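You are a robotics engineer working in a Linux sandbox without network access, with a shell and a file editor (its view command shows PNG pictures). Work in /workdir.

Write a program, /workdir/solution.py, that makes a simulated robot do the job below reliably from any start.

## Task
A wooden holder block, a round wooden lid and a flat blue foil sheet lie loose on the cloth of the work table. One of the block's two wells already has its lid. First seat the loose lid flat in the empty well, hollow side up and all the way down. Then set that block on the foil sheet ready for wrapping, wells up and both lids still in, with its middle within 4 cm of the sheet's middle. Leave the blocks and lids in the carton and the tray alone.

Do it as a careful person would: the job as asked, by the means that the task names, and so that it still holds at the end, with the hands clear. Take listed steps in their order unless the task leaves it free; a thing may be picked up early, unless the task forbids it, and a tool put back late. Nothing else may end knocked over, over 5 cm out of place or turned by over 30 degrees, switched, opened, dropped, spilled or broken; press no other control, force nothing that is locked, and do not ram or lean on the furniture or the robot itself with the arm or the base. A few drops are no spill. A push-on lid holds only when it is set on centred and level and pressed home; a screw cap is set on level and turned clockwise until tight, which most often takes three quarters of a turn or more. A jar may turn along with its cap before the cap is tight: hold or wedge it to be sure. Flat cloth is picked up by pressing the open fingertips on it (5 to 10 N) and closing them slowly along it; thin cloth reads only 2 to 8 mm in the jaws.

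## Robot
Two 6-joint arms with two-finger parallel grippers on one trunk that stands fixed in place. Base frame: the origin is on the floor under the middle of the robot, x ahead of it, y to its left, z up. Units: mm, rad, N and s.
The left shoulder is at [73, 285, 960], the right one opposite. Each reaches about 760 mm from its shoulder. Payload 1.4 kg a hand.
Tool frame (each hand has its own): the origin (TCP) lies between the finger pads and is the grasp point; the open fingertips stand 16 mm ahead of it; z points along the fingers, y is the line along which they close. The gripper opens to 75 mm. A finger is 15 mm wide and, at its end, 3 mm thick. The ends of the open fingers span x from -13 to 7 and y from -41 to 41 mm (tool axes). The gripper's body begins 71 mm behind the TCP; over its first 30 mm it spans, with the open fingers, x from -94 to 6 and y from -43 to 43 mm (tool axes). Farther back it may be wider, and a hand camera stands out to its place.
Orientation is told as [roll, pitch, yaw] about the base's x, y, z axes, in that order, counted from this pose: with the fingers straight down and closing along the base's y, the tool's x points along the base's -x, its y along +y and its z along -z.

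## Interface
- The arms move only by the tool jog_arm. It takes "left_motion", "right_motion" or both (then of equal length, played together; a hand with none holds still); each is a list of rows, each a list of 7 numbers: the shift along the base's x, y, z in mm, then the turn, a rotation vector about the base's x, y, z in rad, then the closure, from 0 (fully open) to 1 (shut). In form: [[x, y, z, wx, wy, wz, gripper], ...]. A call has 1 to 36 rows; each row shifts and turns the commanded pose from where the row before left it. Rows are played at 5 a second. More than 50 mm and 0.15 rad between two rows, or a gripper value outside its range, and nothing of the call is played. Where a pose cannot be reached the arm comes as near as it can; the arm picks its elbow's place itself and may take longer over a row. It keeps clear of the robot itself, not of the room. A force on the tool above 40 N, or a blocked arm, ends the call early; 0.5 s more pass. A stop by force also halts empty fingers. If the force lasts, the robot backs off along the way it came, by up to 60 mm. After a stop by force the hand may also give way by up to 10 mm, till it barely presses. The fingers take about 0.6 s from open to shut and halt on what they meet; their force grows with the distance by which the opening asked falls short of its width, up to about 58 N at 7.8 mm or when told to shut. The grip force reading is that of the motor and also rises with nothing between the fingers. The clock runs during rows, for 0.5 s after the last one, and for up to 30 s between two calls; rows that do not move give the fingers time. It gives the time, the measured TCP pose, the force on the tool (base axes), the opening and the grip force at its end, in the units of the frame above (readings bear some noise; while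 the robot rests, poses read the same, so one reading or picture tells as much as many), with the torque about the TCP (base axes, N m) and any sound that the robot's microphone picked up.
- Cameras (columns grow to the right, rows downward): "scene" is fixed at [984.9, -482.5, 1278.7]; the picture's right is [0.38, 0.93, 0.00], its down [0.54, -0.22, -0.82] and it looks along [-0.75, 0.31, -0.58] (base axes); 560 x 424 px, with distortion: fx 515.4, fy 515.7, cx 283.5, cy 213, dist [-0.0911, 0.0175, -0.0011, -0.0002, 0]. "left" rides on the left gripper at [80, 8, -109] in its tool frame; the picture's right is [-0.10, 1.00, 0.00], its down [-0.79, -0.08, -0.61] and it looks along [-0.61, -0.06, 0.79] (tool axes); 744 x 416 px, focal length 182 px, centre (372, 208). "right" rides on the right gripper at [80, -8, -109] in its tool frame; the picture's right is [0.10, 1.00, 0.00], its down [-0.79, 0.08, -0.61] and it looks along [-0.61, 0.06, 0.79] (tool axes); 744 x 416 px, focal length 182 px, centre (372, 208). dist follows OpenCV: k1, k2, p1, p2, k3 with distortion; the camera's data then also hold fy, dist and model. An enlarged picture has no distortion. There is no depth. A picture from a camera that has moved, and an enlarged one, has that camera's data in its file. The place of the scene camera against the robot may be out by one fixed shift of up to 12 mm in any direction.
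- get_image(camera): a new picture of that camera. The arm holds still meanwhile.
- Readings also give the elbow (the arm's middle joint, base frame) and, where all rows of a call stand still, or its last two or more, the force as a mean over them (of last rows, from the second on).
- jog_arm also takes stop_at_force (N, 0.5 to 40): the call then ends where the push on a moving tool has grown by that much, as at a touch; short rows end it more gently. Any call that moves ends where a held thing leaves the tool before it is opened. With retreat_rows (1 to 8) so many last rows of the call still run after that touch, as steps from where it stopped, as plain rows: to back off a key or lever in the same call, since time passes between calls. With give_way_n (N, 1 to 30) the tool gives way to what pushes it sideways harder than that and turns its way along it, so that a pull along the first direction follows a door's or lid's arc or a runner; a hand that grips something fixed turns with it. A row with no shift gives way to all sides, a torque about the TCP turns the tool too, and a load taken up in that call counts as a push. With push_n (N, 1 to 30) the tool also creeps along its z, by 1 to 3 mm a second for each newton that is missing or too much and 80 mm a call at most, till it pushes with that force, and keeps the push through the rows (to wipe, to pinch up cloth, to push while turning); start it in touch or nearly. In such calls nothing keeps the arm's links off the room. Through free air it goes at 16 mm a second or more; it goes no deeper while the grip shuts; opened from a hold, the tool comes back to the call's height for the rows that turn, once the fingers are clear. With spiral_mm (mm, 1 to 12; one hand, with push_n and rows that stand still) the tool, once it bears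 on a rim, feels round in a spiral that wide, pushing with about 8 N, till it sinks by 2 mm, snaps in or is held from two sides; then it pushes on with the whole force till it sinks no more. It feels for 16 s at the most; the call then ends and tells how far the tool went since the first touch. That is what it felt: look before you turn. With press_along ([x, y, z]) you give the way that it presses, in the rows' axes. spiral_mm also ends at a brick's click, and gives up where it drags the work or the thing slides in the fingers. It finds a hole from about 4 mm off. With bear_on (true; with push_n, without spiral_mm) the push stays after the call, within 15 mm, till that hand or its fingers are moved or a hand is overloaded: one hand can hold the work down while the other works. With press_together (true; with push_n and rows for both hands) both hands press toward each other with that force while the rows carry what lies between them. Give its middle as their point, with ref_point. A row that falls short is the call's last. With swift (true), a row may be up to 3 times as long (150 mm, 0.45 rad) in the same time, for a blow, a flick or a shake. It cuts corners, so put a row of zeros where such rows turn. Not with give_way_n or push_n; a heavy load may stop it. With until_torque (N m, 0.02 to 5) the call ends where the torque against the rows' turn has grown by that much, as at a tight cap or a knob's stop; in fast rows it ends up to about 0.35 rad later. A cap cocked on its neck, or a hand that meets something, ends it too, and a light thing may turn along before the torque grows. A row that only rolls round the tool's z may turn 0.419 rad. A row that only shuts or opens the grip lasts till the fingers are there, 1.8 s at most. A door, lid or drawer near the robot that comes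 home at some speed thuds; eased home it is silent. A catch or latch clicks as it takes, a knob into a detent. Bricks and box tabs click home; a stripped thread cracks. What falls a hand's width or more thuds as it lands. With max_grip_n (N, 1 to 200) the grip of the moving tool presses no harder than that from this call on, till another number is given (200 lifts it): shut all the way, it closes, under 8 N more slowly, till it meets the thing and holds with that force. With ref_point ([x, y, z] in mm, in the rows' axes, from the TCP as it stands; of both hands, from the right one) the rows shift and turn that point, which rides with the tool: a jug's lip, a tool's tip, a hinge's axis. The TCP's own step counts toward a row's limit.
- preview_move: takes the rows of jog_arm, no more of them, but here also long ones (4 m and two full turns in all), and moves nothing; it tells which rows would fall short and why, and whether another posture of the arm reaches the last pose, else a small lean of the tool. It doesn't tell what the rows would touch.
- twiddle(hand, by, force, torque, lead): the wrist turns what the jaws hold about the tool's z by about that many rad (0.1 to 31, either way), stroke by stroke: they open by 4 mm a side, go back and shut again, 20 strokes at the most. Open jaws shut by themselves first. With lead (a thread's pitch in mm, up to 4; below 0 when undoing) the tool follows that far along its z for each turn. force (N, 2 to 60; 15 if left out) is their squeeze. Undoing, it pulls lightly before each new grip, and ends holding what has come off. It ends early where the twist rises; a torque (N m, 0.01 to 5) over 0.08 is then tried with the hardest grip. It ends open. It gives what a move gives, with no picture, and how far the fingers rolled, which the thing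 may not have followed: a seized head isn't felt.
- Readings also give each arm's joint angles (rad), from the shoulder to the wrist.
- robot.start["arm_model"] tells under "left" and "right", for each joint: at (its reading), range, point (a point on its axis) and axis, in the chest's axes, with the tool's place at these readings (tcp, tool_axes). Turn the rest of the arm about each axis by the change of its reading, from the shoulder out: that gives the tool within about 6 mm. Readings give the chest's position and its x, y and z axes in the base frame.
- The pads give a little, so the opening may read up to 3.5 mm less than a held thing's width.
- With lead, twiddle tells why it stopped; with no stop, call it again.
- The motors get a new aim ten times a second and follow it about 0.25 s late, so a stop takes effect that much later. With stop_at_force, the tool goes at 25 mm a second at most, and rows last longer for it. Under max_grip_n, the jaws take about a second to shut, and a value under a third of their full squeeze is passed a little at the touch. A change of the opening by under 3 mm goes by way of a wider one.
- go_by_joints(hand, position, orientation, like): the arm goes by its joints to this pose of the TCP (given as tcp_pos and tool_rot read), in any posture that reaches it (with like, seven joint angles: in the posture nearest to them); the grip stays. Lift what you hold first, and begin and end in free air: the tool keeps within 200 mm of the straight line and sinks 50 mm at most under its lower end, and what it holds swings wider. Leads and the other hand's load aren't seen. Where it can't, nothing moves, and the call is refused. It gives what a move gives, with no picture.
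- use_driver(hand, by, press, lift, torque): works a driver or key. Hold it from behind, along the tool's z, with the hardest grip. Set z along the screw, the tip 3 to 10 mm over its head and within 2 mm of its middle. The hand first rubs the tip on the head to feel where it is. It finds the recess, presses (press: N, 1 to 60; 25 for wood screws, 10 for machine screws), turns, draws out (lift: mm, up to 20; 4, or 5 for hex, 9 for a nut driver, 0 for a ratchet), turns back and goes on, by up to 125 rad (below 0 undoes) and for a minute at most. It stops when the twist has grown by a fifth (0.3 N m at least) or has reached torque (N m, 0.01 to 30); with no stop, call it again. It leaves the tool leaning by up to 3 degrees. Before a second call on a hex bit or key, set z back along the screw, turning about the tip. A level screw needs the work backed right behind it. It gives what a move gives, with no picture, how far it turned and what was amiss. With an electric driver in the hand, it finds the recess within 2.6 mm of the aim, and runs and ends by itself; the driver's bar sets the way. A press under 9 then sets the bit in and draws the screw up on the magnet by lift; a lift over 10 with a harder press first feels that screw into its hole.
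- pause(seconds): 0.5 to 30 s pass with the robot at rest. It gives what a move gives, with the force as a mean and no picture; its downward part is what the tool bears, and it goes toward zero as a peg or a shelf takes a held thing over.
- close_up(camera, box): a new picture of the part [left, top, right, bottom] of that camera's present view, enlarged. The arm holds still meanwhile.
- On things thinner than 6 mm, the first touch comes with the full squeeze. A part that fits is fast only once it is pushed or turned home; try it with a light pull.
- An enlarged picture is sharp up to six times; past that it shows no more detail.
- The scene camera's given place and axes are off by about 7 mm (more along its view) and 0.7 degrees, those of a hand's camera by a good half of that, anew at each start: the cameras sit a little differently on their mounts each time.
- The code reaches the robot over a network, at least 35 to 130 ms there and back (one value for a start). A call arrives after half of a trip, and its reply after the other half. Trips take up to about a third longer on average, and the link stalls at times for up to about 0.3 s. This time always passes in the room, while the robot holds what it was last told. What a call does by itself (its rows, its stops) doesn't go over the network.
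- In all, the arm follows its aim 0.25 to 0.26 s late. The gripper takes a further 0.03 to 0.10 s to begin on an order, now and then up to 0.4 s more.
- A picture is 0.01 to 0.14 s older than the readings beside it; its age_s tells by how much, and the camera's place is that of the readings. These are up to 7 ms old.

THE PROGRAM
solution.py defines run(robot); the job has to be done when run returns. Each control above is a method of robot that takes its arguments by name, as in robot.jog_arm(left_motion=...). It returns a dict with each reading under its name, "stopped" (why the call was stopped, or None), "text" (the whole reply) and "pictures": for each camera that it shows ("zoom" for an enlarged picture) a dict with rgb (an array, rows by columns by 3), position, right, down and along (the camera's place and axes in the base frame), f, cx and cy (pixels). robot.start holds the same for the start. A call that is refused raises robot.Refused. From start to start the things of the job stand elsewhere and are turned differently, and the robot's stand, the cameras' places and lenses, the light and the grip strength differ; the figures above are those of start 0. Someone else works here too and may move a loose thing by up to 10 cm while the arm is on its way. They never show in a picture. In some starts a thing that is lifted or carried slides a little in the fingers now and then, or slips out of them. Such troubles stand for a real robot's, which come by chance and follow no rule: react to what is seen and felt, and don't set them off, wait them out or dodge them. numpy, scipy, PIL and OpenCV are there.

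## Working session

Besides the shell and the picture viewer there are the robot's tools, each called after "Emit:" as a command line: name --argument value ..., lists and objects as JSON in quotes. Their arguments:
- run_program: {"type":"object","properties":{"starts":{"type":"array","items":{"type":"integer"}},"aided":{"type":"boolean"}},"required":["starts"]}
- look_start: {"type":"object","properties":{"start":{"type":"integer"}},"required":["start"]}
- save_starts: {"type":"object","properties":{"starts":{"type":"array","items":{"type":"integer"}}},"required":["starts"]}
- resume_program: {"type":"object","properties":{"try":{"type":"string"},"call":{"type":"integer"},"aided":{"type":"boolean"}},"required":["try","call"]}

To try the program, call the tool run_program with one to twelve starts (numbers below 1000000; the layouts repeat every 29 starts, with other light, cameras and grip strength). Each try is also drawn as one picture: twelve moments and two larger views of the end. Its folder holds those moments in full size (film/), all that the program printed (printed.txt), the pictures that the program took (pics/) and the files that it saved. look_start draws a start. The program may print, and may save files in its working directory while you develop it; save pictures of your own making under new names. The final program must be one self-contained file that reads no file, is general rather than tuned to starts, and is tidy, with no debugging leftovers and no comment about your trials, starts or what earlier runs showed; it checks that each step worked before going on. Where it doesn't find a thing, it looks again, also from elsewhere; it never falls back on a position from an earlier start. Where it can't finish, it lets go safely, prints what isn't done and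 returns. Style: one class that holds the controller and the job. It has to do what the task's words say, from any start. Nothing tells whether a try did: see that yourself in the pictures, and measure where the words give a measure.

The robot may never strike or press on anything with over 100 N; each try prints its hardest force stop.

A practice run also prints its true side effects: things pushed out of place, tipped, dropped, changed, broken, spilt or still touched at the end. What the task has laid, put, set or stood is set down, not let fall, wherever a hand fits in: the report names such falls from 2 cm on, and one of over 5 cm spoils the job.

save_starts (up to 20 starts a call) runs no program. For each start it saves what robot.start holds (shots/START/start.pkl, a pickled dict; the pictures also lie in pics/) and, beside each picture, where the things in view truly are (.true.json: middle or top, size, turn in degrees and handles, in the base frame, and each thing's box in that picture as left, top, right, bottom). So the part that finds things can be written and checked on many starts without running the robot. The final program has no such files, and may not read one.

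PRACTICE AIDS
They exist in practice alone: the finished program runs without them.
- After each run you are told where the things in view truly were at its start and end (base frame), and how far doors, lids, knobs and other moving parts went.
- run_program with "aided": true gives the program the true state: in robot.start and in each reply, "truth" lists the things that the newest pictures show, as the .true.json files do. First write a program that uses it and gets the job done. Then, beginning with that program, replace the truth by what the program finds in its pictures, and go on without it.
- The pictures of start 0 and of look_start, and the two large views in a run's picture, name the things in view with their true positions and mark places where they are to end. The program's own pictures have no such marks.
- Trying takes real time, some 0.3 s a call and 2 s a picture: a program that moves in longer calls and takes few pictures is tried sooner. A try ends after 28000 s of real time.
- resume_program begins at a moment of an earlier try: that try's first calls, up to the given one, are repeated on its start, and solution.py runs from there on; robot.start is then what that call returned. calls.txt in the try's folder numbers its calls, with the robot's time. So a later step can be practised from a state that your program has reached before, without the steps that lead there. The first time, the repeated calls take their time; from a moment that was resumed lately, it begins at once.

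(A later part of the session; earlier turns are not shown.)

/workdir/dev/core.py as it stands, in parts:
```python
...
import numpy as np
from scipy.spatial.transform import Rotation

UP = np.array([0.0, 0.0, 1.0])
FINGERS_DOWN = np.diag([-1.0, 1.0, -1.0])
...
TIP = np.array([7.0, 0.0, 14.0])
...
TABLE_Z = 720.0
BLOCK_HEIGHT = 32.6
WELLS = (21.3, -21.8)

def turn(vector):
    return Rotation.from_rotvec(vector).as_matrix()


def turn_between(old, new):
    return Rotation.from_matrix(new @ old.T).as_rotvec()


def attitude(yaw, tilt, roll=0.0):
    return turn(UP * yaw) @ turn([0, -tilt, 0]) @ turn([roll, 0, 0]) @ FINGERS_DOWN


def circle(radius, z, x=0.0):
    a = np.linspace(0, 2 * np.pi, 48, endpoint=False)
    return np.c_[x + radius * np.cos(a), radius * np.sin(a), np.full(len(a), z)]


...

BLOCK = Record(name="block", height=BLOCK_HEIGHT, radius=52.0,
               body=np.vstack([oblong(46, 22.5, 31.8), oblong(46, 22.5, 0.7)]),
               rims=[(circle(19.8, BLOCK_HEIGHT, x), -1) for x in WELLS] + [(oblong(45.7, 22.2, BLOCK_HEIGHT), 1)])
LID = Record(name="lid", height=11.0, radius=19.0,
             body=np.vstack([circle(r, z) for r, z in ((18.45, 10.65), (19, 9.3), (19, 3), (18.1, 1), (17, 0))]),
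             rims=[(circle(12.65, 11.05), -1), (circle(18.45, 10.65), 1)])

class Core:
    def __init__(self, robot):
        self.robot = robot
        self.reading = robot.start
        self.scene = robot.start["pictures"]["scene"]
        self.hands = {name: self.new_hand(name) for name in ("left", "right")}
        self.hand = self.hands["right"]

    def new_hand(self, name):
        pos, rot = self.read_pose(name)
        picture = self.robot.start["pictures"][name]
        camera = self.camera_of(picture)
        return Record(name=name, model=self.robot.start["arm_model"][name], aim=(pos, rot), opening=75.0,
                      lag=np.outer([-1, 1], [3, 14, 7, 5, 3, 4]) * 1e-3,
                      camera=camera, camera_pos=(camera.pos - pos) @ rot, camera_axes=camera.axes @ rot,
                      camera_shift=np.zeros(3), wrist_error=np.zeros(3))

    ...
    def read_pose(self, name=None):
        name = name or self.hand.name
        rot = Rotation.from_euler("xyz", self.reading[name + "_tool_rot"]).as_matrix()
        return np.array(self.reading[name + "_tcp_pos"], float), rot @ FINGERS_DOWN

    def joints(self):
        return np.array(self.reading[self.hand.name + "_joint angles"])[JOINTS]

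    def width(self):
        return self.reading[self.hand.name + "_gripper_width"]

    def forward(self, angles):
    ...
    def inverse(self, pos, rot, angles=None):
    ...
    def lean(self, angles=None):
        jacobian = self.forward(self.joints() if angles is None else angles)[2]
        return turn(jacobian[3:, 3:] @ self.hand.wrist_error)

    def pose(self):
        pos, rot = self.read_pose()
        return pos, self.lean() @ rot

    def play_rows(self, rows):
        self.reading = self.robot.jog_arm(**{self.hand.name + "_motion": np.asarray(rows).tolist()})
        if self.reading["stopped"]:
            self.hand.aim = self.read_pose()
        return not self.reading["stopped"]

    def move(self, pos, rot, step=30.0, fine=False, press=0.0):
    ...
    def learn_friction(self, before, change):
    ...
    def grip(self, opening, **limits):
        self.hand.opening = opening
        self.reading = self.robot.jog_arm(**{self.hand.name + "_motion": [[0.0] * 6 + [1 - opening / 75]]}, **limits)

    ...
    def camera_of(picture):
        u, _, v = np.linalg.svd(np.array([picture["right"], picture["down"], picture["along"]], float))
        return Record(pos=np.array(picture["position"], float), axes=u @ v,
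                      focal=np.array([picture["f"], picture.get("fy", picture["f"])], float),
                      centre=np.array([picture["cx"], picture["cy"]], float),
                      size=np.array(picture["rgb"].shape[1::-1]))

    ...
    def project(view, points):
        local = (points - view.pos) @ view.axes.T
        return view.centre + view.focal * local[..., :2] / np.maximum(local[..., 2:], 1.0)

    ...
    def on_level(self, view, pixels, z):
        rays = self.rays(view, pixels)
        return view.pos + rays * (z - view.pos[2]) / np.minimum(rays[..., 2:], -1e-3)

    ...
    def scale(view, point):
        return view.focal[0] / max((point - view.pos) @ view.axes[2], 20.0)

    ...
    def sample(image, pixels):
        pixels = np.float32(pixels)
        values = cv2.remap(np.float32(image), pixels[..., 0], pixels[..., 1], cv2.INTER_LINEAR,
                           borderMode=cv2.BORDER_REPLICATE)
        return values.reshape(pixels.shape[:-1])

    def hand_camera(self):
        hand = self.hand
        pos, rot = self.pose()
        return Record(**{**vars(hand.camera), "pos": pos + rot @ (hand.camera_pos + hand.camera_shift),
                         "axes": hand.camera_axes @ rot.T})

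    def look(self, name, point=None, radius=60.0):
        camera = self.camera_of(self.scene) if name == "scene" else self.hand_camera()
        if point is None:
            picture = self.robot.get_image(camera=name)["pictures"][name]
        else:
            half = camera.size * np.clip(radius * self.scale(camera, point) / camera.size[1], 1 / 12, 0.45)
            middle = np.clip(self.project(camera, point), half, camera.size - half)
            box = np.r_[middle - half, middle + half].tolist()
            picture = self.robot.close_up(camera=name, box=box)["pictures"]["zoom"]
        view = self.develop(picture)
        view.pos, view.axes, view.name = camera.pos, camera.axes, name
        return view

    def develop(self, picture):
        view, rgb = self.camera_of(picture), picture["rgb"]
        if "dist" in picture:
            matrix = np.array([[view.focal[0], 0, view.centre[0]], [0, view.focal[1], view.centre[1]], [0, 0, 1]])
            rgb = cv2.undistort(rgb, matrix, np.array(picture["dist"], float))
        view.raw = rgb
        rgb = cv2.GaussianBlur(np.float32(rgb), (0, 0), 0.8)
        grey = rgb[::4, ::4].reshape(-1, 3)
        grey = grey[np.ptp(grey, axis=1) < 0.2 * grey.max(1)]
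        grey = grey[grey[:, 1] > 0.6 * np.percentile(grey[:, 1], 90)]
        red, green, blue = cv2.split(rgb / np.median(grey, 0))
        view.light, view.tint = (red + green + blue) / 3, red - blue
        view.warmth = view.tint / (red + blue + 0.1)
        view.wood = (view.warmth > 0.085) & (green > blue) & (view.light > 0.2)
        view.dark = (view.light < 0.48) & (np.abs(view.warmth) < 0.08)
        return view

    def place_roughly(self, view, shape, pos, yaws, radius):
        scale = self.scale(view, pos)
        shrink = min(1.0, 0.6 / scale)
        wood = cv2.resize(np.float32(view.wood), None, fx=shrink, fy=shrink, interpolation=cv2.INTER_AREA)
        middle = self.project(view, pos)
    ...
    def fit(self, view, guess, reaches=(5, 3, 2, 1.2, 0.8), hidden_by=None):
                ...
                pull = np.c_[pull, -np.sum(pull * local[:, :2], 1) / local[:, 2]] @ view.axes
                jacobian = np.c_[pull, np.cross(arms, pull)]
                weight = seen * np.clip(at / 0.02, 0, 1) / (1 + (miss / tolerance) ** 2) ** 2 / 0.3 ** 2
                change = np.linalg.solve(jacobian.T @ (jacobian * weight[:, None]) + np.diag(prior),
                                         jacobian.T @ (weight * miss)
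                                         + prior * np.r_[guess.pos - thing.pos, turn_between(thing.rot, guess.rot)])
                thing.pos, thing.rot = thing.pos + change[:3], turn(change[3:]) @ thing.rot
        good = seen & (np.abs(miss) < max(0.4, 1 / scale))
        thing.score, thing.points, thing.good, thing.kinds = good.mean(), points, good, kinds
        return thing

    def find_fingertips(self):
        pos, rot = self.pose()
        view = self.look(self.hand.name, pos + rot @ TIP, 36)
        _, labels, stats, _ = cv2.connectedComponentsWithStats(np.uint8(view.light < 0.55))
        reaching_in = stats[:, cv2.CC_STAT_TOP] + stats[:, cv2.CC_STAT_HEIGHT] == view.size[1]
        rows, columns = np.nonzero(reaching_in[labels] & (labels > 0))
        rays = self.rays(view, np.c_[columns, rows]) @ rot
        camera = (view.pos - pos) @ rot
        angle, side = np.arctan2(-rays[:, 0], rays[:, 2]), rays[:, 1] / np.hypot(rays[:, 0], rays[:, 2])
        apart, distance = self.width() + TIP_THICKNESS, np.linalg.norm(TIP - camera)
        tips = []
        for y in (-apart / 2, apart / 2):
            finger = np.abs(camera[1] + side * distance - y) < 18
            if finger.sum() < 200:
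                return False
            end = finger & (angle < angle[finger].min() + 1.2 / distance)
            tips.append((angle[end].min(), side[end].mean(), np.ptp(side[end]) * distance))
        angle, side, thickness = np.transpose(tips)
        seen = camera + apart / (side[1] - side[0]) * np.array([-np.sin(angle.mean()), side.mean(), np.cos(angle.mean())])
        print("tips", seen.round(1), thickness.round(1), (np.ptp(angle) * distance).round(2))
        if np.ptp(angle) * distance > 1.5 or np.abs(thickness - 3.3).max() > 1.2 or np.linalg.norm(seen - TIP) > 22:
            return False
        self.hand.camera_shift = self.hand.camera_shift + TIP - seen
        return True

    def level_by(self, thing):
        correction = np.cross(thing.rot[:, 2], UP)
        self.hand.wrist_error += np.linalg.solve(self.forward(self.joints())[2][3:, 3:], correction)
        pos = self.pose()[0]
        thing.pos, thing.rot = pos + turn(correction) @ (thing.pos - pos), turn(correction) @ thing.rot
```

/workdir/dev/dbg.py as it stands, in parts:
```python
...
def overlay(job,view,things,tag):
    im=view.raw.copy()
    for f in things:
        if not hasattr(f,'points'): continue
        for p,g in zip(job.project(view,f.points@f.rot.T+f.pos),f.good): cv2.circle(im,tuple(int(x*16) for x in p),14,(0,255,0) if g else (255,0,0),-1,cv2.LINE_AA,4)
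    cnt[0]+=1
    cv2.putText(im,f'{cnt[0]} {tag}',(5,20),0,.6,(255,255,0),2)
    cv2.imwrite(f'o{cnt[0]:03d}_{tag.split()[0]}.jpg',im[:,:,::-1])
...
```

```bash
cd /workdir && python3 - <<'E'
import re
c=open('dev/core.py').read()
def grab(name):
    m=re.search(r'((?:    @staticmethod\n)?    def %s\(.*?)(?=\n\n    (?:def|@|#)|\Z)'%name,c,re.S); return m.group(1).rstrip()+'\n\n'
head=c[:c.index('class Core:')].replace('WELLS = (21.3, -21.8)','WELLS = (21.5, -21.5)\nWELL_FLOOR = 15.0\nWORK_AREA = np.array([480.0, -200.0, TABLE_Z])\nHOOK_TILT = 0.15\nORIGIN = np.zeros(3)')
head=head.replace('name="block", height=BLOCK_HEIGHT, radius=52.0,','name="block", height=BLOCK_HEIGHT, width=45.0, radius=52.0, yaws=np.arange(24) * np.pi / 24,')
head=head.replace('name="lid", height=11.0, radius=19.0,','name="lid", height=11.0, width=38.0, radius=19.0, yaws=[0.0],')
body='''class Job:
    def __init__(self, robot):
        self.robot = robot
        self.reading = robot.start
        self.scene = self.camera_of(robot.start["pictures"]["scene"])
        self.white = {name: self.cloth_colour(picture["rgb"])[0] for name, picture in robot.start["pictures"].items()}
        self.hands = {name: self.new_hand(name) for name in ("left", "right")}
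        self.hand = self.hands["right"]
        self.table_z = TABLE_Z
        self.block = None
        self.load = None

'''
body+=grab('new_hand').replace('camera_shift=np.zeros(3), wrist_error=np.zeros(3))','calibrated=False, wrist_error=np.zeros(3))')
for n in 'read_pose joints width forward inverse lean pose play_rows'.split(): body+=grab(n)
body+='''    def move(self, pos, rot, point=ORIGIN, step=30.0, fine=False, press=0.0):
        hand = self.hand
        start, angles = self.read_pose(), self.joints()
        here = self.forward(angles)
        if fine:
            facing = self.pose()[1]
            arm = facing @ point
            jacobian = np.vstack([here[2][:3] + np.cross(here[2][3:].T, arm).T, 30 * here[2][3:]])
            miss = np.r_[pos - start[0] - arm, 30 * turn_between(facing, rot)]
            change = np.linalg.lstsq(jacobian * [1, 1, 0, 1, 1, 1], miss, rcond=None)[0]
        else:
            goal = self.inverse(pos - rot @ point, self.lean().T @ rot)
            if goal is not None:
                goal = self.inverse(pos - rot @ point, self.lean(goal).T @ rot, goal)
            if goal is None:
                raise RuntimeError("the place is out of reach")
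            change = goal - angles
        lead = hand.lag.mean(0) + np.ptp(hand.lag, axis=0) / 2 * np.clip(change / FULL_LEAD, -1, 1)
        there = self.forward(angles + change + lead - here[2][2] * press / 80e3)
        aim = (start[0] + there[0] - here[0], turn(turn_between(here[1], there[1])) @ start[1])
        way = np.r_[aim[0] - hand.aim[0], turn_between(hand.aim[1], aim[1])]
        count = min(34, int(max(np.linalg.norm(way[:3]), 250 * np.linalg.norm(way[3:])) / step) + 1)
        shares = np.r_[np.ones(count), [0.4, 0.1] if count > 1 else [0.2]]
        self.play_rows([[*way * share, 1 - hand.opening / 75] for share in shares / shares.sum()])
        if self.reading["stopped"]:
            raise RuntimeError(self.reading["stopped"])
        hand.aim = aim
        if not press:
            self.learn_friction(angles, change)

'''
head=head.replace('ORIGIN =','FULL_LEAD = np.array([2, 1.5, 3, 6, 6, 6]) * 1e-3\nORIGIN =')
for n in 'learn_friction grip camera_of project rays on_level scale sample'.split(): body+=grab(n)
body+='''    def hand_camera(self):
        hand = self.hand
        pos, rot = self.pose()
        return Record(**{**vars(hand.camera), "pos": pos + rot @ hand.camera_pos, "axes": hand.camera_axes @ rot.T})

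    def look(self, point=None, radius=60.0, name=None):
        name = name or self.hand.name
        camera = self.scene if name == "scene" else self.hand_camera()
        if point is None:
            picture = self.robot.get_image(camera=name)["pictures"][name]
        else:
            half = camera.size * np.clip(radius * self.scale(camera, point) / camera.size[1], 1 / 12, 0.45)
            middle = np.clip(self.project(camera, point), half, camera.size - half)
            box = np.r_[middle - half, middle + half].tolist()
            picture = self.robot.close_up(camera=name, box=box)["pictures"]["zoom"]
        view = self.develop(picture, name)
        view.pos, view.axes = camera.pos, camera.axes
        return view

    @staticmethod
    def cloth_colour(rgb):
        colours = np.float32(rgb[::4, ::4]).reshape(-1, 3)
        grey = colours[np.ptp(colours, axis=1) < 0.2 * colours.max(1)]
        if not len(grey):
            return np.full(3, 160.0), 0.0
        grey = grey[grey[:, 1] > 0.6 * np.percentile(grey[:, 1], 90)]
        return np.median(grey, 0), len(grey) / len(colours)

    def develop(self, picture, name):
        view, rgb = self.camera_of(picture), picture["rgb"]
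        if "dist" in picture:
            matrix = np.array([[view.focal[0], 0, view.centre[0]], [0, view.focal[1], view.centre[1]], [0, 0, 1]])
            rgb = cv2.undistort(rgb, matrix, np.array(picture["dist"], float))
        view.raw = rgb  #D
        rgb = cv2.GaussianBlur(np.float32(rgb), (0, 0), 0.8)
        white, share = self.cloth_colour(rgb)
        if share < 0.2 or not 0.55 < white[1] / self.white[name][1] < 1.35:
            white = self.white[name]
        red, green, blue = cv2.split(rgb / np.float32(white))
        view.name, view.light, view.tint = name, (red + green + blue) / 3, red - blue
        warmth = view.tint / (red + blue + 0.1)
        view.brown = (warmth > 0.085) & (green > blue)
        view.wood = view.brown & (warmth < 0.38) & (view.light > 0.2)
        view.blue = (warmth < -0.15) & (green > red)
        view.dark = (view.light < 0.48) & (np.abs(warmth) < 0.08)
        return view

    def top_view(self, view, masks, centre, radius):
        offsets = CELL * np.arange(-(radius // CELL), radius // CELL + 1)
        points = centre + np.stack(np.broadcast_arrays(offsets, offsets[:, None], 0.0), -1)
        pixels = self.project(view, points)
        seen = ((pixels > 0) & (pixels < view.size - 1)).all(-1)
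        return points, [self.sample(mask, pixels) * seen for mask in masks]

    def match(self, view, shape, near, radius):
        centre = near + UP * shape.height / 2
        points, (wood, brown) = self.top_view(view, (view.wood, view.brown), centre, radius + 1.5 * shape.radius)
        allowed = (np.linalg.norm(points - centre, axis=-1) <= radius) & (points[..., 0] < FAR_X)
        best = None
        for yaw in shape.yaws:
            thing = Record(shape=shape, pos=near, rot=turn(UP * yaw))
            outline = (self.on_level(view, self.outline(view, thing)[0], centre[2]) - centre)[:, :2] / CELL
            half = int(min(np.abs(outline).max(), 50)) + 5
            inside = np.zeros((2 * half + 1, 2 * half + 1), np.float32)
            cv2.fillConvexPoly(inside, np.int32(np.round(outline + half)), 1)
            around = cv2.dilate(inside, np.ones((7, 7))) - inside
            scores = cv2.filter2D(wood, -1, inside / inside.sum()) - cv2.filter2D(brown, -1, around / around.sum())
            _, thing.score, _, (column, row) = cv2.minMaxLoc(np.where(allowed, scores, -1))
            thing.pos = points[row, column] + near - centre
            if best is None or thing.score > best.score:
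                best = thing
        return best

    def erase(self, view, thing):
        covered = np.zeros(view.wood.shape, np.uint8)
        outline = np.int32(np.round(self.outline(view, thing)[0]))
        cv2.fillConvexPoly(covered, outline, 1)
        cv2.polylines(covered, [outline], True, 1, 1 + int(3 * self.scale(view, thing.pos)))
        return Record(**{**vars(view), "wood": view.wood & (covered == 0), "brown": view.brown & (covered == 0)})

'''
head=head.replace('ORIGIN =','CELL = 2.0\nFAR_X = 760.0\nORIGIN =')
for n in 'outline depth_in model_edges fit find_fingertips level_by'.split(): body+=grab(n)
body=body.replace('self.look(self.hand.name, pos + rot @ TIP, 36)','self.look(pos + rot @ TIP, 36)').replace('self.hand.camera_shift = self.hand.camera_shift + TIP - seen','self.hand.camera_pos += TIP - seen')
body=body.replace('(np.ptp(angle) * distance).round(2))\n','(np.ptp(angle) * distance).round(2)); D.overlay(self, view, [], "tips")  #D\n')
body=body.replace('''        thing.score, thing.points, thing.good, thing.kinds = good.mean(), points, good, kinds
''','''        thing.score = good.mean()
        thing.points, thing.good, thing.kinds = points, good, kinds  #D
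''')
body=body.replace('''        return not self.reading["stopped"]\n''','')
body+='''    def foil_in(self, view):
        points, (blue,) = self.top_view(view, (view.blue,), np.r_[WORK_AREA[:2], self.table_z + 2], 520)
        blue = cv2.morphologyEx(np.uint8((blue > 0.5) & (points[..., 0] < FAR_X)), cv2.MORPH_OPEN, np.ones((2, 2)))
        _, labels = cv2.connectedComponents(cv2.dilate(blue, np.ones((9, 9))))
        if blue.sum() < 500:
            return None
        sheet = points[(labels == np.bincount(labels[blue > 0]).argmax()) & (blue > 0)]
        middle, size, _ = cv2.minAreaRect(np.float32(sheet[:, :2]))
        D.log("foil", view.name, np.array(middle), np.sort(size))  #D
        return np.r_[middle, self.table_z] if np.abs(np.sort(size) - FOIL_SIZE).max() < 18 else None

'''
head=head.replace('ORIGIN =','FOIL_SIZE = np.array([162.0, 180.0])\nORIGIN =')
open('dev/job.py','w').write(head+body)
E
cat > dev/b2.py <<'E'
import sys,pickle,json,glob,time,numpy as np,cv2
sys.path.insert(0,'dev')
import job; from job import *
np.set_printoptions(precision=1,suppress=True,linewidth=200)
msg=[]
job.D=Record(log=lambda *a: msg.append(a))
for s in range(40):
    st=pickle.load(open(f'shots/{s}/start.pkl','rb'))
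    T=[t for f in glob.glob(f'shots/{s}/pics/*.true.json') for t in json.load(open(f))['things']]
    b=[t['centre'] for t in T if t['name']=='wooden holder block' and t['centre'][1]<0 and t['centre'][0]<700]
    l=[t['centre'] for t in T if t['name']=='round wooden lid' and t['centre'][0]<720 and t['centre'][2]<730]
    f=[t['centre'] for t in T if t['name']=='foil wrapping sheet' and t['centre'][1]<0 and t['centre'][0]<700]
    j=Job(Record(start=st)); v=j.develop(st['pictures']['scene'],'scene'); t=time.time()
    B=j.match(v,BLOCK,WORK_AREA,420); B=j.match(v,BLOCK,B.pos,30); v2=j.erase(v,B)
    L=j.match(v2,LID,WORK_AREA,420); L=j.match(v2,LID,L.pos,30); L2=j.match(j.erase(v2,L),LID,WORK_AREA,420); B2=j.match(v2,BLOCK,WORK_AREA,420)
    F=j.foil_in(v); e=(B.pos-b[0])[:2]
    print(s,'B',e,'%.2f/%.2f'%(B.score,B2.score),'L',(L.pos-l[0])[:2]-e if l else None,'%.2f/%.2f'%(L.score,L2.score),'F',msg[-1][2]-f[0][:2]-e,msg[-1][3],F is not None,'%.1fs'%(time.time()-t))
E
python3 dev/b2.py | tr -s ' '
```

```text
0 B [7. 0.] 0.96/0.25 L [-1. 0.] 0.93/0.00 F [2.9 1.6] [160.4 178.2] True 1.2s
1 B [31. -6.] 0.90/0.28 L [-5. -4.] 0.82/0.23 F [9.9 5.7] [158.5 177.3] True 1.2s
2 B [ 5. -20.] 0.94/0.27 L [-2. 2.] 0.91/0.05 F [-0.1 -5.6] [164.1 192.3] True 1.0s
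3 B [-1. 16.] 0.94/0.44 L [1. 0.] 0.89/0.42 F [2.2 4. ] [160.7 179.3] True 1.0s
4 B [-27. -16.] 0.91/0.26 L [0. 3.] 0.92/0.30 F [ 0.8 -6.1] [167.4 189.3] True 1.1s
5 B [-21. -8.] 0.92/0.34 L [-1. 5.] 0.86/0.31 F [-0.7 -7. ] [172.1 189.7] True 1.1s
6 B [ -3. -12.] 0.93/0.27 L [-2. 2.] 0.76/0.23 F [ 3.1 -1.7] [161.8 188.7] True 1.1s
7 B [3. 4.] 0.93/0.39 L [1. 1.] 0.90/0.59 F [4.1 3.6] [159.6 177.5] True 1.0s
8 B [7. 0.] 0.95/0.24 L [-3. -1.] 0.91/0.48 F [4.8 1.6] [163.6 180.8] True 1.0s
9 B [ 5. -6.] 0.96/0.24 L [ 1. -1.] 0.90/0.41 F [1.9 1.8] [160.7 180.5] True 1.1s
10 B [-1. -4.] 0.93/0.53 L [ 1. -1.] 0.91/0.50 F [ 3.9 -0.2] [160.6 179.2] True 1.1s
11 B [-23. -28.] 0.91/0.27 L [1. 8.] 0.88/0.25 F [ -1.7 -10.1] [172.8 194.5] True 1.2s
12 B [-11. 6.] 0.93/0.25 L [0. 2.] 0.91/0.46 F [1.8 3. ] [161. 179.5] True 1.0s
13 B [ -3. -28.] 0.90/0.27 L [0. 7.] 0.86/0.23 F [-2.9 -8.8] [167.1 192.4] True 1.2s
14 B [-13. 2.] 0.94/0.55 L [-1. 2.] 0.90/0.44 F [ 1.9 -3.5] [166. 182.9] True 1.1s
15 B [ 11. -16.] 0.92/0.25 L [ 1. -1.] 0.93/0.17 F [6.7 0.9] [159.3 180.2] True 1.0s
16 B [-17. -4.] 0.77/0.39 L [1. 2.] 0.66/0.34 F [ 5.5 -7.1] [158.2 187.4] True 1.1s
17 B [-7. 24.] 0.90/0.45 L [0. 3.] 0.88/0.50 F [ 1.7 -0.4] [162. 182.] True 1.0s
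18 B [ 7. 10.] 0.93/0.23 L [ 2. -1.] 0.91/0.37 F [0.4 2.9] [159.3 185.6] True 0.9s
19 B [ 1. 16.] 0.85/0.48 L [ 4. -2.] 0.89/0.42 F [4.4 4.8] [157.1 180.8] True 0.8s
20 B [ 5. 14.] 0.92/0.23 L [-2. -3.] 0.92/0.19 F [4.2 3. ] [158.8 182.1] True 0.9s
21 B [15. -2.] 0.95/0.25 L [2. 1.] 0.92/0.00 F [3.3 0.9] [158.9 185.4] True 0.8s
22 B [-3. 18.] 0.94/0.24 L [1. 2.] 0.92/0.42 F [8.1 5.1] [160.3 176.5] True 0.9s
23 B [-9. 8.] 0.92/0.26 L [0. 0.] 0.91/0.40 F [ 0.1 -1.3] [163.7 183.2] True 0.8s
24 B [-7. 8.] 0.95/0.25 L [0. 0.] 0.92/0.54 F [-0.2 0.1] [163.3 183.6] True 0.9s
25 B [ 3. -4.] 0.93/0.27 L [-2. 4.] 0.89/0.22 F [ 3.6 -0.4] [161.8 180.5] True 0.8s
26 B [ -5. -16.] 0.95/0.23 L [0. 2.] 0.92/0.43 F [ 5.6 -1.3] [161.3 179.6] True 0.9s
27 B [-5. 6.] 0.91/0.24 L [3. 2.] 0.92/0.45 F [ 1.1 -3. ] [166.6 184.7] True 0.9s
28 B [-7. 8.] 0.94/0.24 L [2. 0.] 0.92/0.06 F [2.8 3.3] [157.9 181.9] True 0.8s
29 B [ 5. -2.] 0.93/0.64 L [-1. 0.] 0.90/0.43 F [0.1 0.9] [161.4 179.4] True 0.8s
30 B [-3. -2.] 0.93/0.29 L [-1. 2.] 0.92/0.38 F [ 2.4 -0.7] [161.6 185.4] True 0.8s
31 B [-11. 0.] 0.90/0.44 L [0. 0.] 0.90/0.43 F [2.5 0.6] [161.5 180. ] True 0.8s
32 B [ 1. -28.] 0.89/0.27 L [-1. 2.] 0.88/0.24 F [ 2.2 -1.5] [163.1 185.2] True 0.9s
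33 B [ 9. -4.] 0.92/0.46 L [-2. 1.] 0.89/0.41 F [1. 3.3] [159. 176.3] True 0.9s
34 B [-3. 0.] 0.90/0.45 L [3. 1.] 0.88/0.38 F [ 0.4 -1.1] [161.1 185.7] True 0.8s
35 B [-11. -6.] 0.91/0.28 L [6. 2.] 0.85/0.23 F [ 0.1 -1.1] [163.4 186.5] True 0.9s
36 B [-13. 4.] 0.85/0.19 L [-3. -1.] 0.69/0.34 F [ 0.5 -6.9] [167.6 186. ] True 0.8s
37 B [-3. 16.] 0.93/0.43 L [-1. 3.] 0.92/0.38 F [ 0.6 -2.3] [162.1 181.1] True 0.8s
38 B [-9. 4.] 0.92/0.26 L [ 1. -1.] 0.93/0.43 F [ 2.7 -1.9] [162.2 182. ] True 0.8s
39 B [9. 0.] 0.88/0.46 L [-1. -1.] 0.92/0.42 F [0.7 2.7] [162. 179.8] True 0.9s
```

```bash
cd /workdir && python3 - <<'E'
s=open('dev/job.py').read()
s=s.replace('FOIL_SIZE = np.array([162.0, 180.0])','FOIL_SIZE = np.array([165.0, 183.0])')
s+='''    def hollow_evidence(self, view, centres, normals, opening=None):
        across = np.cross(normals, [1.0, 0.0, 0.0])
        across /= np.linalg.norm(across, axis=1, keepdims=True)
        spokes = circle(1, 0)[::2, :2] @ np.stack([across, np.cross(normals, across)], 1)
        inner, outer = (self.project(view, centres[:, None] + spokes * (HOLLOW_RADIUS + side)) for side in (-0.6, 0.6))
        contrast = np.tanh(15 * np.log((self.sample(view.light, outer) + 0.02) / (self.sample(view.light, inner) + 0.02)))
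        if opening is not None:
            in_sight = np.linalg.norm(self.on_level(view, outer, opening[2]) - opening, axis=-1) < 19.2
            contrast *= in_sight | ((centres[:, None] + spokes * HOLLOW_RADIUS)[..., 2] > opening[2])
        return contrast.mean(1)

    def likeliest_lid(self, view, ranges, opening=None):
        poses = np.stack(np.meshgrid(*ranges), -1).reshape(-1, 5)
        normals = np.c_[poses[:, 3:], np.ones(len(poses))]
        normals /= np.linalg.norm(normals, axis=1, keepdims=True)
        tops = self.block.pos + poses[:, :3] @ self.block.rot.T + normals * LID.height / 2
        evidence = self.hollow_evidence(view, tops, normals, opening)
        best = evidence.argmax()
        D.log("lid?", poses[best] * [1, 1, 1, 57, 57], "%.2f" % evidence[best])  #D
        if evidence[best] < 0.45:
            return None
        seated = poses[best, 2] < SEATED_HEIGHT + 2.5 and np.linalg.norm(poses[best, 3:]) < 0.15
        return Record(shape=LID, pos=tops[best] - normals[best] * LID.height, seated=seated,
                      rot=turn(np.cross(UP, normals[best])))

    def lid_in_well(self, view, well):
        play, slopes = np.array([-0.6, 0, 0.6]), np.linspace(-0.6, 0.6, 13)
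        ranges = well + play, play, SEATED_HEIGHT + np.arange(-2.0, 16), slopes, slopes
        return self.likeliest_lid(view, ranges, self.block.pos + self.block.rot @ [well, 0, BLOCK_HEIGHT])

    # ---- finding
    def locate(self, view, guess, radius, hidden_by=None):
        thing = self.fit(view, guess, hidden_by=hidden_by)
        if thing.score < 0.7 and radius:
            rough = self.match(view, guess.shape, guess.pos, radius)
            if rough.score > 0.4:
                thing = max(thing, self.fit(view, rough, hidden_by=hidden_by), key=lambda found: found.score)
        D.overlay(self, view, [thing], "%s %.2f" % (thing.shape.name, thing.score))  #D
        thing.seen_by = view.name
        return thing if thing.score > 0.5 else None

    def overviews(self):
        yield self.look(name="scene")
        yield self.look()
        if not self.load:
            for x, y in VANTAGE_POINTS:
                self.hover(np.array([x, y]), 220)
                yield self.look()
                yield self.look(name="scene")

    def search(self, shape):
        for view in self.overviews():
            if shape is LID:
                view = self.erase(view, self.match(view, BLOCK, self.block.pos, 40))
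            for _ in range(3):
                rough = self.match(view, shape, np.r_[WORK_AREA[:2], self.table_z], 420)
                rough = self.match(view, shape, rough.pos, 30)
                D.log("search", shape.name, view.name, rough.pos, "%.2f" % rough.score)  #D
                if rough.score < 0.5:
                    break
                thing = self.locate(self.look(rough.pos + UP * shape.height / 2, shape.radius + 25, view.name), rough, 20)
                if thing:
                    D.log(" found", thing.pos, "%.2f" % thing.score)  #D
                    return thing
                view = self.erase(view, rough)
        raise RuntimeError(f"the {shape.name} is not to be seen")

    def find_foil(self):
        for view in self.overviews():
            middle = self.foil_in(view)
            if middle is not None:
                return middle
        return None

    def track(self, thing, radius=15.0):
        view = self.look(thing.pos + UP * thing.shape.height / 2, thing.shape.radius + radius)
        load = self.check_load(view) if self.load else None
        found = self.locate(view, thing, radius, load)
        if not found:
            if thing.shape is BLOCK:
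                self.block = None
            raise RuntimeError(f"the {thing.shape.name} is no longer where it was seen")
        if thing.shape is BLOCK:
            self.block = found
        return found

    # ---- reaching
    def bearing(self, pos):
        x, y = pos[:2] - self.hand.model["point"][0][:2]
        return np.arctan2(y, x)

    def outward(self, pos):
        return turn(UP * self.bearing(pos))[:, 0]

    def first_in_reach(self, pos, rots, point=TIP):
        for spare in (45, 25, 5):
            for rot in rots:
                if all(self.inverse(pos - rot @ point + out * self.outward(pos), rot) is not None for out in (spare, 0)):
                    return rot
        raise RuntimeError("the place is out of reach")

    def hover(self, place, height):
        pos = np.r_[place[:2], self.table_z + height]
        self.move(pos, self.first_in_reach(pos, [attitude(self.bearing(pos), tilt) for tilt in TILTS]), TIP)

    def rise_to(self, height):
        pos, rot = self.pose()
        lowest = self.load_pose().pos if self.load else pos + rot @ TIP
        if lowest[2] < self.table_z + height - 3:
            self.move(pos + UP * (self.table_z + height - lowest[2]), rot, step=12 if self.load else 20)

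    def park(self):
        self.rise_to(100)
        self.move(np.array([290.0, 1.1 * self.hand.model["point"][0][1], TABLE_Z + 240]), attitude(0, 0))

    def approach(self, thing, spot, rot, tolerance):
        for attempt in range(14):
            thing = self.track(thing)
            point = self.load.pos if self.load else TIP
            pos, facing = self.pose()
            miss = thing.pos + spot - pos - facing @ point
            D.log("  miss", miss @ turn(UP * self.bearing(pos)), "%.2f" % thing.score)  #D
            if (np.array([np.hypot(*miss[:2]), abs(miss[2])]) < np.multiply(tolerance, 1 + attempt / 12)).all():
                return thing
            short = 0.3 * max(0.0, -miss[2] - 6)
            fine = np.linalg.norm(miss) < 8 and np.linalg.norm(turn_between(facing, rot)) < 0.07
            self.move(thing.pos + spot + UP * short, rot, point, step=8 if fine else 15, fine=fine)
        raise RuntimeError(f"the hand does not settle at the {thing.shape.name}")

    # ---- holding
    def load_pose(self):
        pos, rot = self.pose()
        return Record(shape=self.load.shape, pos=pos + rot @ self.load.pos, rot=rot @ self.load.rot)

    def note_load(self, thing):
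        pos, rot = self.pose()
        self.load = Record(shape=thing.shape, pos=(thing.pos - pos) @ rot, rot=rot.T @ thing.rot)

    def jaws_empty(self):
        return self.width() < 8

    def check_load(self, view=None):
        load = self.load_pose()
        if self.jaws_empty():
            raise RuntimeError(f"the {load.shape.name} is not in the fingers")
        view = view or self.look(load.pos + UP * load.shape.height / 2, load.shape.radius + 12)
        seen = self.locate(view, load, 0)
        if not seen:
            raise RuntimeError(f"the {load.shape.name} sits badly in the fingers")
        self.note_load(seen)
        D.log("  load", self.load.pos, np.degrees(seen.rot[:2, 2]), "%.2f" % seen.score, self.width())  #D
        return seen

    def take(self, thing):
        self.grip(0, max_grip_n=GRIP_FORCE)
        self.note_load(thing)
        self.check_load()

    def holding_with(self, axis, rot):
        return turn(np.cross(rot @ self.load.rot[:, 2], axis / np.linalg.norm(axis))) @ rot

    def set_down(self):
        place, rot = self.load_pose().pos, self.pose()[1]
        stalls = 0
        for _ in range(25):
            before = self.load_pose().pos[2]
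            self.move(np.r_[place[:2], before - 4], rot, self.load.pos, step=5, press=0.5 + stalls)
            D.log("  down", self.load_pose().pos, self.reading[self.hand.name + "_force"], D.tt(self))  #D
            stalls = stalls + 1 if before - self.load_pose().pos[2] < 1.5 else 0
            if stalls == 2:
                return

    def release(self):
        self.grip(min(75.0, self.width() + 12))
        self.load = None

    def let_go(self):
        if self.load and not self.jaws_empty():
            self.set_down()
            self.release()
        self.load = None
        self.rise_to(80)
        self.grip(75)

    # ---- job
    def calibrate(self, place):
        for shift in ((0, 0), (-120, 0), (-120, 80), (-50, 120), (-180, 140)):
            if self.hand.calibrated:
                return
            self.hover(place[:2] + shift, 85)
            self.hand.calibrated = self.find_fingertips()
        if not self.hand.calibrated:
            raise RuntimeError("the hand camera does not show the fingertips")

    def inspect_block(self):
        seen = self.block or self.search(BLOCK)
        self.calibrate(seen.pos)
        self.hover(seen.pos, 85)
        self.level_by(self.track(seen, 45))
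        self.table_z = self.block.pos[2]
        if seen.seen_by == "scene" and np.linalg.norm(self.block.pos - seen.pos) < 45:
            self.scene.pos = self.scene.pos + self.block.pos - seen.pos
        view = self.look(self.block.pos + UP * 22, 42)
        self.block = self.locate(view, self.block, 15)
        if not self.block:
            raise RuntimeError("the block is no longer where it was seen")
        D.log("block", self.block.pos, np.degrees(self.block.rot[:2, 2]), "%.2f" % self.block.score, "seen", seen.pos, D.tt(self))  #D
        return [self.lid_in_well(view, well) for well in WELLS]

    def clearance(self, points):
        beyond = np.abs((points - self.block.pos) @ self.block.rot) - BLOCK.body.max(0)
        return (np.linalg.norm(np.maximum(beyond, 0), axis=1) + np.minimum(beyond.max(1), 0)).min()

    def plan_lid_grasp(self, lid, well):
        at_well = self.first_in_reach(well + UP * 7, [attitude(self.bearing(well), tilt - HOOK_TILT) for tilt in TILTS])
        least_tilt = np.arccos(-at_well[2, 2]) + HOOK_TILT - 0.01
        fingers = [(x, y, 16 - back) for back in (0, 12, 24, 36) for y in (-32, -19, 19, 32)
                   for x in np.linspace(7, -13 - 0.6 * back, 3)]
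        camera = self.hand.camera_pos + 22 * (np.indices((3, 3, 3)).reshape(3, -1).T - 1)
        options = []
        for tilt in TILTS[TILTS > least_tilt]:
            for swing in np.linspace(-1.5, 1.5, 13):
                rot = attitude(self.bearing(lid.pos) + swing, tilt)
                pos = lid.pos + self.grasp_spot(rot, LID) - rot @ TIP
                sight = np.linspace(lid.pos + circle(17, 8)[::6], pos + rot @ self.hand.camera_pos, 15).reshape(-1, 3)
                crowding = max(0, 5 - self.clearance(pos + np.vstack([fingers, camera]) @ rot.T))
                crowding += 0.5 * max(0, 3 - self.clearance(sight))
                options.append((tilt + 0.3 * abs(swing) + 0.2 * crowding, rot))
        rot = self.first_in_reach(lid.pos + UP * 7, [rot for _, rot in sorted(options, key=lambda option: option[0])[:50]])
        D.log("plan tilt %.2f swing %.2f" % (np.arccos(-rot[2, 2]), np.arctan2(-rot[0, 1], rot[1, 1]) - self.bearing(lid.pos)))  #D
        return rot

    @staticmethod
    def grasp_spot(rot, shape):
        back, height = shape.grasp
        return back * np.cross(UP, rot[:, 1]) + height * UP

    def pick_up_lid(self, lid, well):
        self.move(np.r_[lid.pos[:2], self.table_z + 80], self.plan_lid_grasp(lid, well), TIP)
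        lid = self.track(lid, 45)
        rot = self.plan_lid_grasp(lid, well)
        self.grip(LID.width + 14)
        self.take(self.approach(lid, self.grasp_spot(rot, LID), rot, (2.0, 0.8)))
        self.rise_to(BLOCK_HEIGHT + 10)
        self.check_load()

    def insert_lid(self, well):
        spot, ahead = well - self.block.pos, self.outward(well)
        rot = attitude(self.bearing(well), np.arccos(-self.pose()[1][2, 2]))
        self.move(well + UP * 11, self.holding_with(UP + HOOK_TILT * ahead, rot), self.load.pos, step=20)
        for _ in range(5):
            rot = self.holding_with(UP + HOOK_TILT * ahead, rot)
            well = spot + self.approach(self.block, spot - 2.5 * ahead + 4.5 * UP, rot, (1.0, 1.2)).pos
            for forward, height, press in ((-2.5, 0.7, 0), (2, -0.5, 0.1), (2, -4, 0.7)):
                self.move(well + forward * ahead + height * UP, rot, self.load.pos, step=3, fine=True, press=press)
                D.log("  hook", (self.load_pose().pos - well) @ turn(UP * self.bearing(well)), D.tt(self))  #D
            well = spot + self.track(self.block).pos
            D.log(" in", (self.load_pose().pos - well) @ turn(UP * self.bearing(well)), np.degrees(self.block.rot[:2, 2]))  #D
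            if self.load_pose().pos[2] < well[2] - 2.3:
                break
            self.rise_to(BLOCK_HEIGHT + 7)
        self.release()
        D.log("released", D.tt(self))  #D

    def press_lid(self, lid):
        raise RuntimeError("stuck lid")

    def block_attitudes(self, place, rots):
        sideways = np.cross(self.outward(place), UP)
        return [turn(sideways * lean) @ rot for lean in np.arange(0, 0.6, 0.08) for rot in rots]

    def carry_block(self, foil):
        yaw = np.arctan2(self.block.rot[1, 0], self.block.rot[0, 0]) % np.pi
        rots = self.block_attitudes(self.block.pos, [attitude(yaw, 0), attitude(yaw - np.pi, 0)])
        rot = self.first_in_reach(self.block.pos + UP * 50, rots, spares=(12,))
        self.move(self.block.pos + self.grasp_spot(rot, BLOCK) + UP * 50, rot, TIP)
        self.take(self.approach(self.block, self.grasp_spot(rot, BLOCK), rot, (2.5, 2.0)))
        self.block = None
        self.rise_to(22)
        for _ in range(3):
            self.check_load()
            rot = self.holding_with(UP, self.pose()[1])
            self.move(np.r_[foil[:2], self.table_z + 22], rot, self.load.pos, step=20)
            seen = self.find_foil()
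            if seen is None or np.linalg.norm(seen - foil) < 12:
                break
            foil = seen
        self.check_load()
        self.set_down()
        self.block = self.check_load()
        self.release()
        D.log("set", D.tt(self))  #D

    def next_step(self):
        lids = self.inspect_block()
        self.lid_seated = all(lid and lid.seated for lid in lids)
        stuck = [lid for lid in lids if lid and not lid.seated]
        if stuck:
            self.press_lid(stuck[0])
        elif not self.lid_seated:
            well = self.block.pos + self.block.rot @ [WELLS[lids.index(None)], 0, BLOCK_HEIGHT]
            self.pick_up_lid(self.search(LID), well)
            self.insert_lid(well)
        else:
            foil = self.find_foil()
            if foil is None:
                raise RuntimeError("the foil sheet is not to be seen")
            if np.linalg.norm(foil - self.block.pos) < 22:
                return True
            self.carry_block(foil)
        return False

    def run(self):
        self.hand = self.hands["left"]
        self.park()
        self.hand = self.hands["right"]
        done = False
        for _ in range(10):
            try:
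                self.let_go()
                done = self.next_step()
            except (RuntimeError, self.robot.Refused) as trouble:
                print("Setback:", trouble)
                D.log(D.tt(self))  #D
            if done:
                break
        self.let_go()
        self.park()
        print("Done" if done else "NOT DONE")


def run(robot):
    D.begin(robot)  #D
    Job(robot).run()
    D.end(robot)  #D
'''
s=s.replace('''    def first_in_reach(self, pos, rots, point=TIP):
        for spare in (45, 25, 5):''','''    def first_in_reach(self, pos, rots, point=TIP, spares=(45, 25, 5)):
        for spare in spares:''')
s=s.replace('WELL_FLOOR = 15.0','SEATED_HEIGHT = 20.5\nHOLLOW_RADIUS = 12.65\nGRIP_FORCE = 30\nTILTS = np.arange(0.2, 0.76, 0.05)\nVANTAGE_POINTS = ((470, -100), (470, -400), (330, -200))')
s=s.replace('radius=52.0,','radius=52.0, grasp=(12, 13),').replace('radius=19.0,','radius=19.0, grasp=(5, 7),')
s=s.replace('import Rotation\n','import Rotation\nimport sys; sys.path.insert(0, "/workdir/dev"); import dbg as D  #D\n',1)
open('dev/job.py','w').write(s)
E
cat > dev/dbg.py <<'E'
import cv2, sys, numpy as np
np.set_printoptions(precision=1,suppress=True,linewidth=200)
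cnt=[0]; calls=[0]; last={}
def overlay(job,view,things,tag):
    if not last: return
    im=view.raw.copy()
    for f in things:
        if not hasattr(f,'points'): continue
        for p,g in zip(job.project(view,f.points@f.rot.T+f.pos),f.good): cv2.circle(im,tuple(int(x*16) for x in p),14,(0,255,0) if g else (255,0,0),-1,cv2.LINE_AA,4)
    cnt[0]+=1
    cv2.putText(im,f'{cnt[0]} c{calls[0]} {tag}',(5,20),0,.6,(255,255,0),2)
    cv2.imwrite(f'o{calls[0]:03d}_{tag.split()[0]}.jpg',im[:,:,::-1])
def truth(r):
    T=r.get('truth') or []
    lids=[t for t in T if t['name']=='round wooden lid' and t['centre'][0]<760 and t['centre'][1]<200]
    b=[t for t in T if t['name']=='wooden holder block' and t['centre'][1]<-50 and t['centre'][0]<700]
    return lids,b
def tt(j):
    l,b=truth(j.reading)
    return ' '.join(f"{t['name'][-3:]}{[int(x) for x in t['centre']]}t{t['tilt']}" for t in l[:1]+b)
def log(*a): print(f'c{calls[0]}',*a)
def begin(robot):
    last['out']=sys.stdout; sys.stdout=open('log.txt','w',buffering=1)
    for n in ('jog_arm','close_up','get_image','pause'):
        def wrap(f):
            def g(**k):
                calls[0]+=1; r=f(**k); last['r']=r
                if r.get('stopped'): log('STOPPED',r['stopped'])
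                for l in r['text'].split('\n'):
                    if 'sound' in l.lower() or 'thud' in l: log('SOUND',l)
                return r
            return g
        setattr(robot,n,wrap(getattr(robot,n)))
def end(robot):
    sys.stdout.close(); sys.stdout=last['out']
    L=open('log.txt').read().split('\n')
    print('|'.join(l[:70] for l in L if l and not l.startswith(('c','tips'))),'calls',calls[0],'t',last['r']['time'])
E
cp dev/job.py solution.py && python3 -c "import solution"
```

```text
(no output)
```

Emit:
run_program --starts '[1,25,0]' --aided true

```text
start 1: the program ran to its end; ended at 200 s after 205 calls; force stops 0; side effects: block tipped; disc tipped; disc was pushed out of place; picture: runs/010_start1/film.png
truly, at the start (base frame, mm): round wooden lid middle [444.0, -108.0, 725.0], turned 3.0 degrees; block top [515.0, -229.0, 735.0], turned -90.0 degrees; wooden holder block middle [515.0, -250.0, 736.0], turned -90.0 degrees; foil wrapping sheet middle [465.0, -440.0, 721.0], its own corners [[380.0, -355.0, 720.0], [391.0, -531.0, 722.0], [549.0, -525.0, 720.0], [540.0, -346.0, 720.0]], 100% lying open; long unfinished wooden box middle [695.0, 450.0, 749.0], turned -90.0 degrees; round wooden lid middle [515.0, -272.0, 740.0], turned -90.0 degrees; wooden holder block middle [685.0, 225.0, 741.0], turned -82.0 degrees; foil wrapping sheet middle [460.0, 700.0, 721.0], its own corners [[388.0, 795.0, 721.0], [374.0, 616.0, 720.0], [534.0, 605.0, 720.0], [545.0, 783.0, 721.0]], 100% lying open; square unfinished wooden box middle [778.0, 408.0, 806.0], turned -90.0 degrees; low unfinished wooden box middle [774.0, 508.0, 806.0], turned -90.0 degrees; wooden holder block middle [783.0, 311.0, 741.0],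 turned -178.0 degrees; wooden holder block middle [774.0, 265.0, 741.0], turned -179.0 degrees
truly, at the end (base frame, mm): round wooden lid middle [492.0, -400.0, 739.0], turned -104.0 degrees; block top [465.0, -407.0, 743.0], turned -94.0 degrees; wooden holder block middle [465.0, -429.0, 743.0], turned -94.0 degrees; foil wrapping sheet middle [465.0, -440.0, 721.0], its own corners [[380.0, -355.0, 720.0], [391.0, -533.0, 721.0], [551.0, -525.0, 720.0], [539.0, -346.0, 720.0]], 100% lying open; round wooden lid middle [506.0, -443.0, 726.0], turned -59.0 degrees; tape strip middle [636.0, -535.0, 786.0], turned -91.0 degrees
truly, parts that move: tape roll turns from 0 (shut) to 360 (open) degrees: 0 at the start, 0 to 0 on the way, 0 at the end; gift box lid turns from 0 (shut) to 100 (open) degrees: -0 at the start, -0 to -0 on the way, -0 at the end; near storage box clip turns from 0 (shut) to 70 (open) degrees: 0 at the start, 0 to 0 on the way, 0 at the end
Setback: the lid sits badly in the fingers|Setback: the block is no longer where it was seen|Setback: the block is not to be seen|Setback: the block is not to be seen|Setback: the block is not to be seen|Setback: the block is not to be seen|Setback: the block is not to be seen|Setback: the block is not to be seen|Setback: the block is not to be seen|NOT DONE calls 205 t 199.9

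start 25: the program ran to its end; ended at 36 s after 48 calls; force stops 0; side effects: none; picture: runs/010_start25/film.png
truly, at the start (base frame, mm): round wooden lid middle [609.0, -82.0, 725.0], turned -91.0 degrees; block top [565.0, -229.0, 735.0], turned -90.0 degrees; wooden holder block middle [565.0, -250.0, 736.0], turned -90.0 degrees; foil wrapping sheet middle [515.0, -440.0, 721.0], its own corners [[430.0, -355.0, 720.0], [441.0, -531.0, 722.0], [599.0, -525.0, 720.0], [590.0, -346.0, 720.0]], 100% lying open; round wooden lid middle [565.0, -272.0, 740.0], turned -90.0 degrees; foil wrapping sheet middle [510.0, 700.0, 721.0], its own corners [[438.0, 795.0, 721.0], [424.0, 616.0, 720.0], [584.0, 605.0, 720.0], [595.0, 783.0, 721.0]], 100% lying open; long unfinished wooden box middle [745.0, 450.0, 749.0], turned -90.0 degrees; square unfinished wooden box middle [828.0, 408.0, 806.0], turned -90.0 degrees
truly, at the end (base frame, mm): round wooden lid middle [609.0, -82.0, 725.0], turned -91.0 degrees; block top [565.0, -229.0, 735.0], turned -90.0 degrees; wooden holder block middle [565.0, -250.0, 736.0], turned -90.0 degrees; foil wrapping sheet middle [515.0, -440.0, 721.0], its own corners [[430.0, -355.0, 720.0], [441.0, -531.0, 722.0], [599.0, -525.0, 720.0], [590.0, -346.0, 720.0]], 100% lying open; round wooden lid middle [565.0, -272.0, 740.0], turned -90.0 degrees
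truly, parts that move: tape roll turns from 0 (shut) to 360 (open) degrees: 0 at the start, 0 to 0 on the way, 0 at the end
Setback: stuck lid|Setback: stuck lid|Setback: stuck lid|Setback: stuck lid|Setback: stuck lid|Setback: stuck lid|Setback: stuck lid|Setback: stuck lid|Setback: stuck lid|Setback: stuck lid|NOT DONE calls 48 t 35.9

start 0: the program ran to its end; ended at 33 s after 48 calls; force stops 0; side effects: none; picture: runs/010_start0/film.png
truly, at the start (base frame, mm): round wooden lid middle [518.0, -120.0, 725.0], turned -68.0 degrees; block top [565.0, -229.0, 735.0], turned -90.0 degrees; wooden holder block middle [565.0, -250.0, 736.0], turned -90.0 degrees; foil wrapping sheet middle [515.0, -440.0, 721.0], its own corners [[430.0, -355.0, 720.0], [441.0, -531.0, 722.0], [599.0, -525.0, 720.0], [590.0, -346.0, 720.0]], 100% lying open; round wooden lid middle [565.0, -272.0, 740.0], turned -90.0 degrees
truly, at the end (base frame, mm): round wooden lid middle [518.0, -120.0, 725.0], turned -68.0 degrees; block top [565.0, -229.0, 735.0], turned -90.0 degrees; wooden holder block middle [565.0, -250.0, 736.0], turned -90.0 degrees; foil wrapping sheet middle [515.0, -440.0, 721.0], its own corners [[430.0, -355.0, 720.0], [441.0, -531.0, 722.0], [599.0, -525.0, 720.0], [590.0, -346.0, 720.0]], 100% lying open; round wooden lid middle [565.0, -272.0, 740.0], turned -90.0 degrees
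truly, parts that move: tape roll turns from 0 (shut) to 360 (open) degrees: 0 at the start, 0 to 0 on the way, 0 at the end
Setback: stuck lid|Setback: stuck lid|Setback: stuck lid|Setback: stuck lid|Setback: stuck lid|Setback: stuck lid|Setback: stuck lid|Setback: stuck lid|Setback: stuck lid|Setback: stuck lid|NOT DONE calls 48 t 33.1
```

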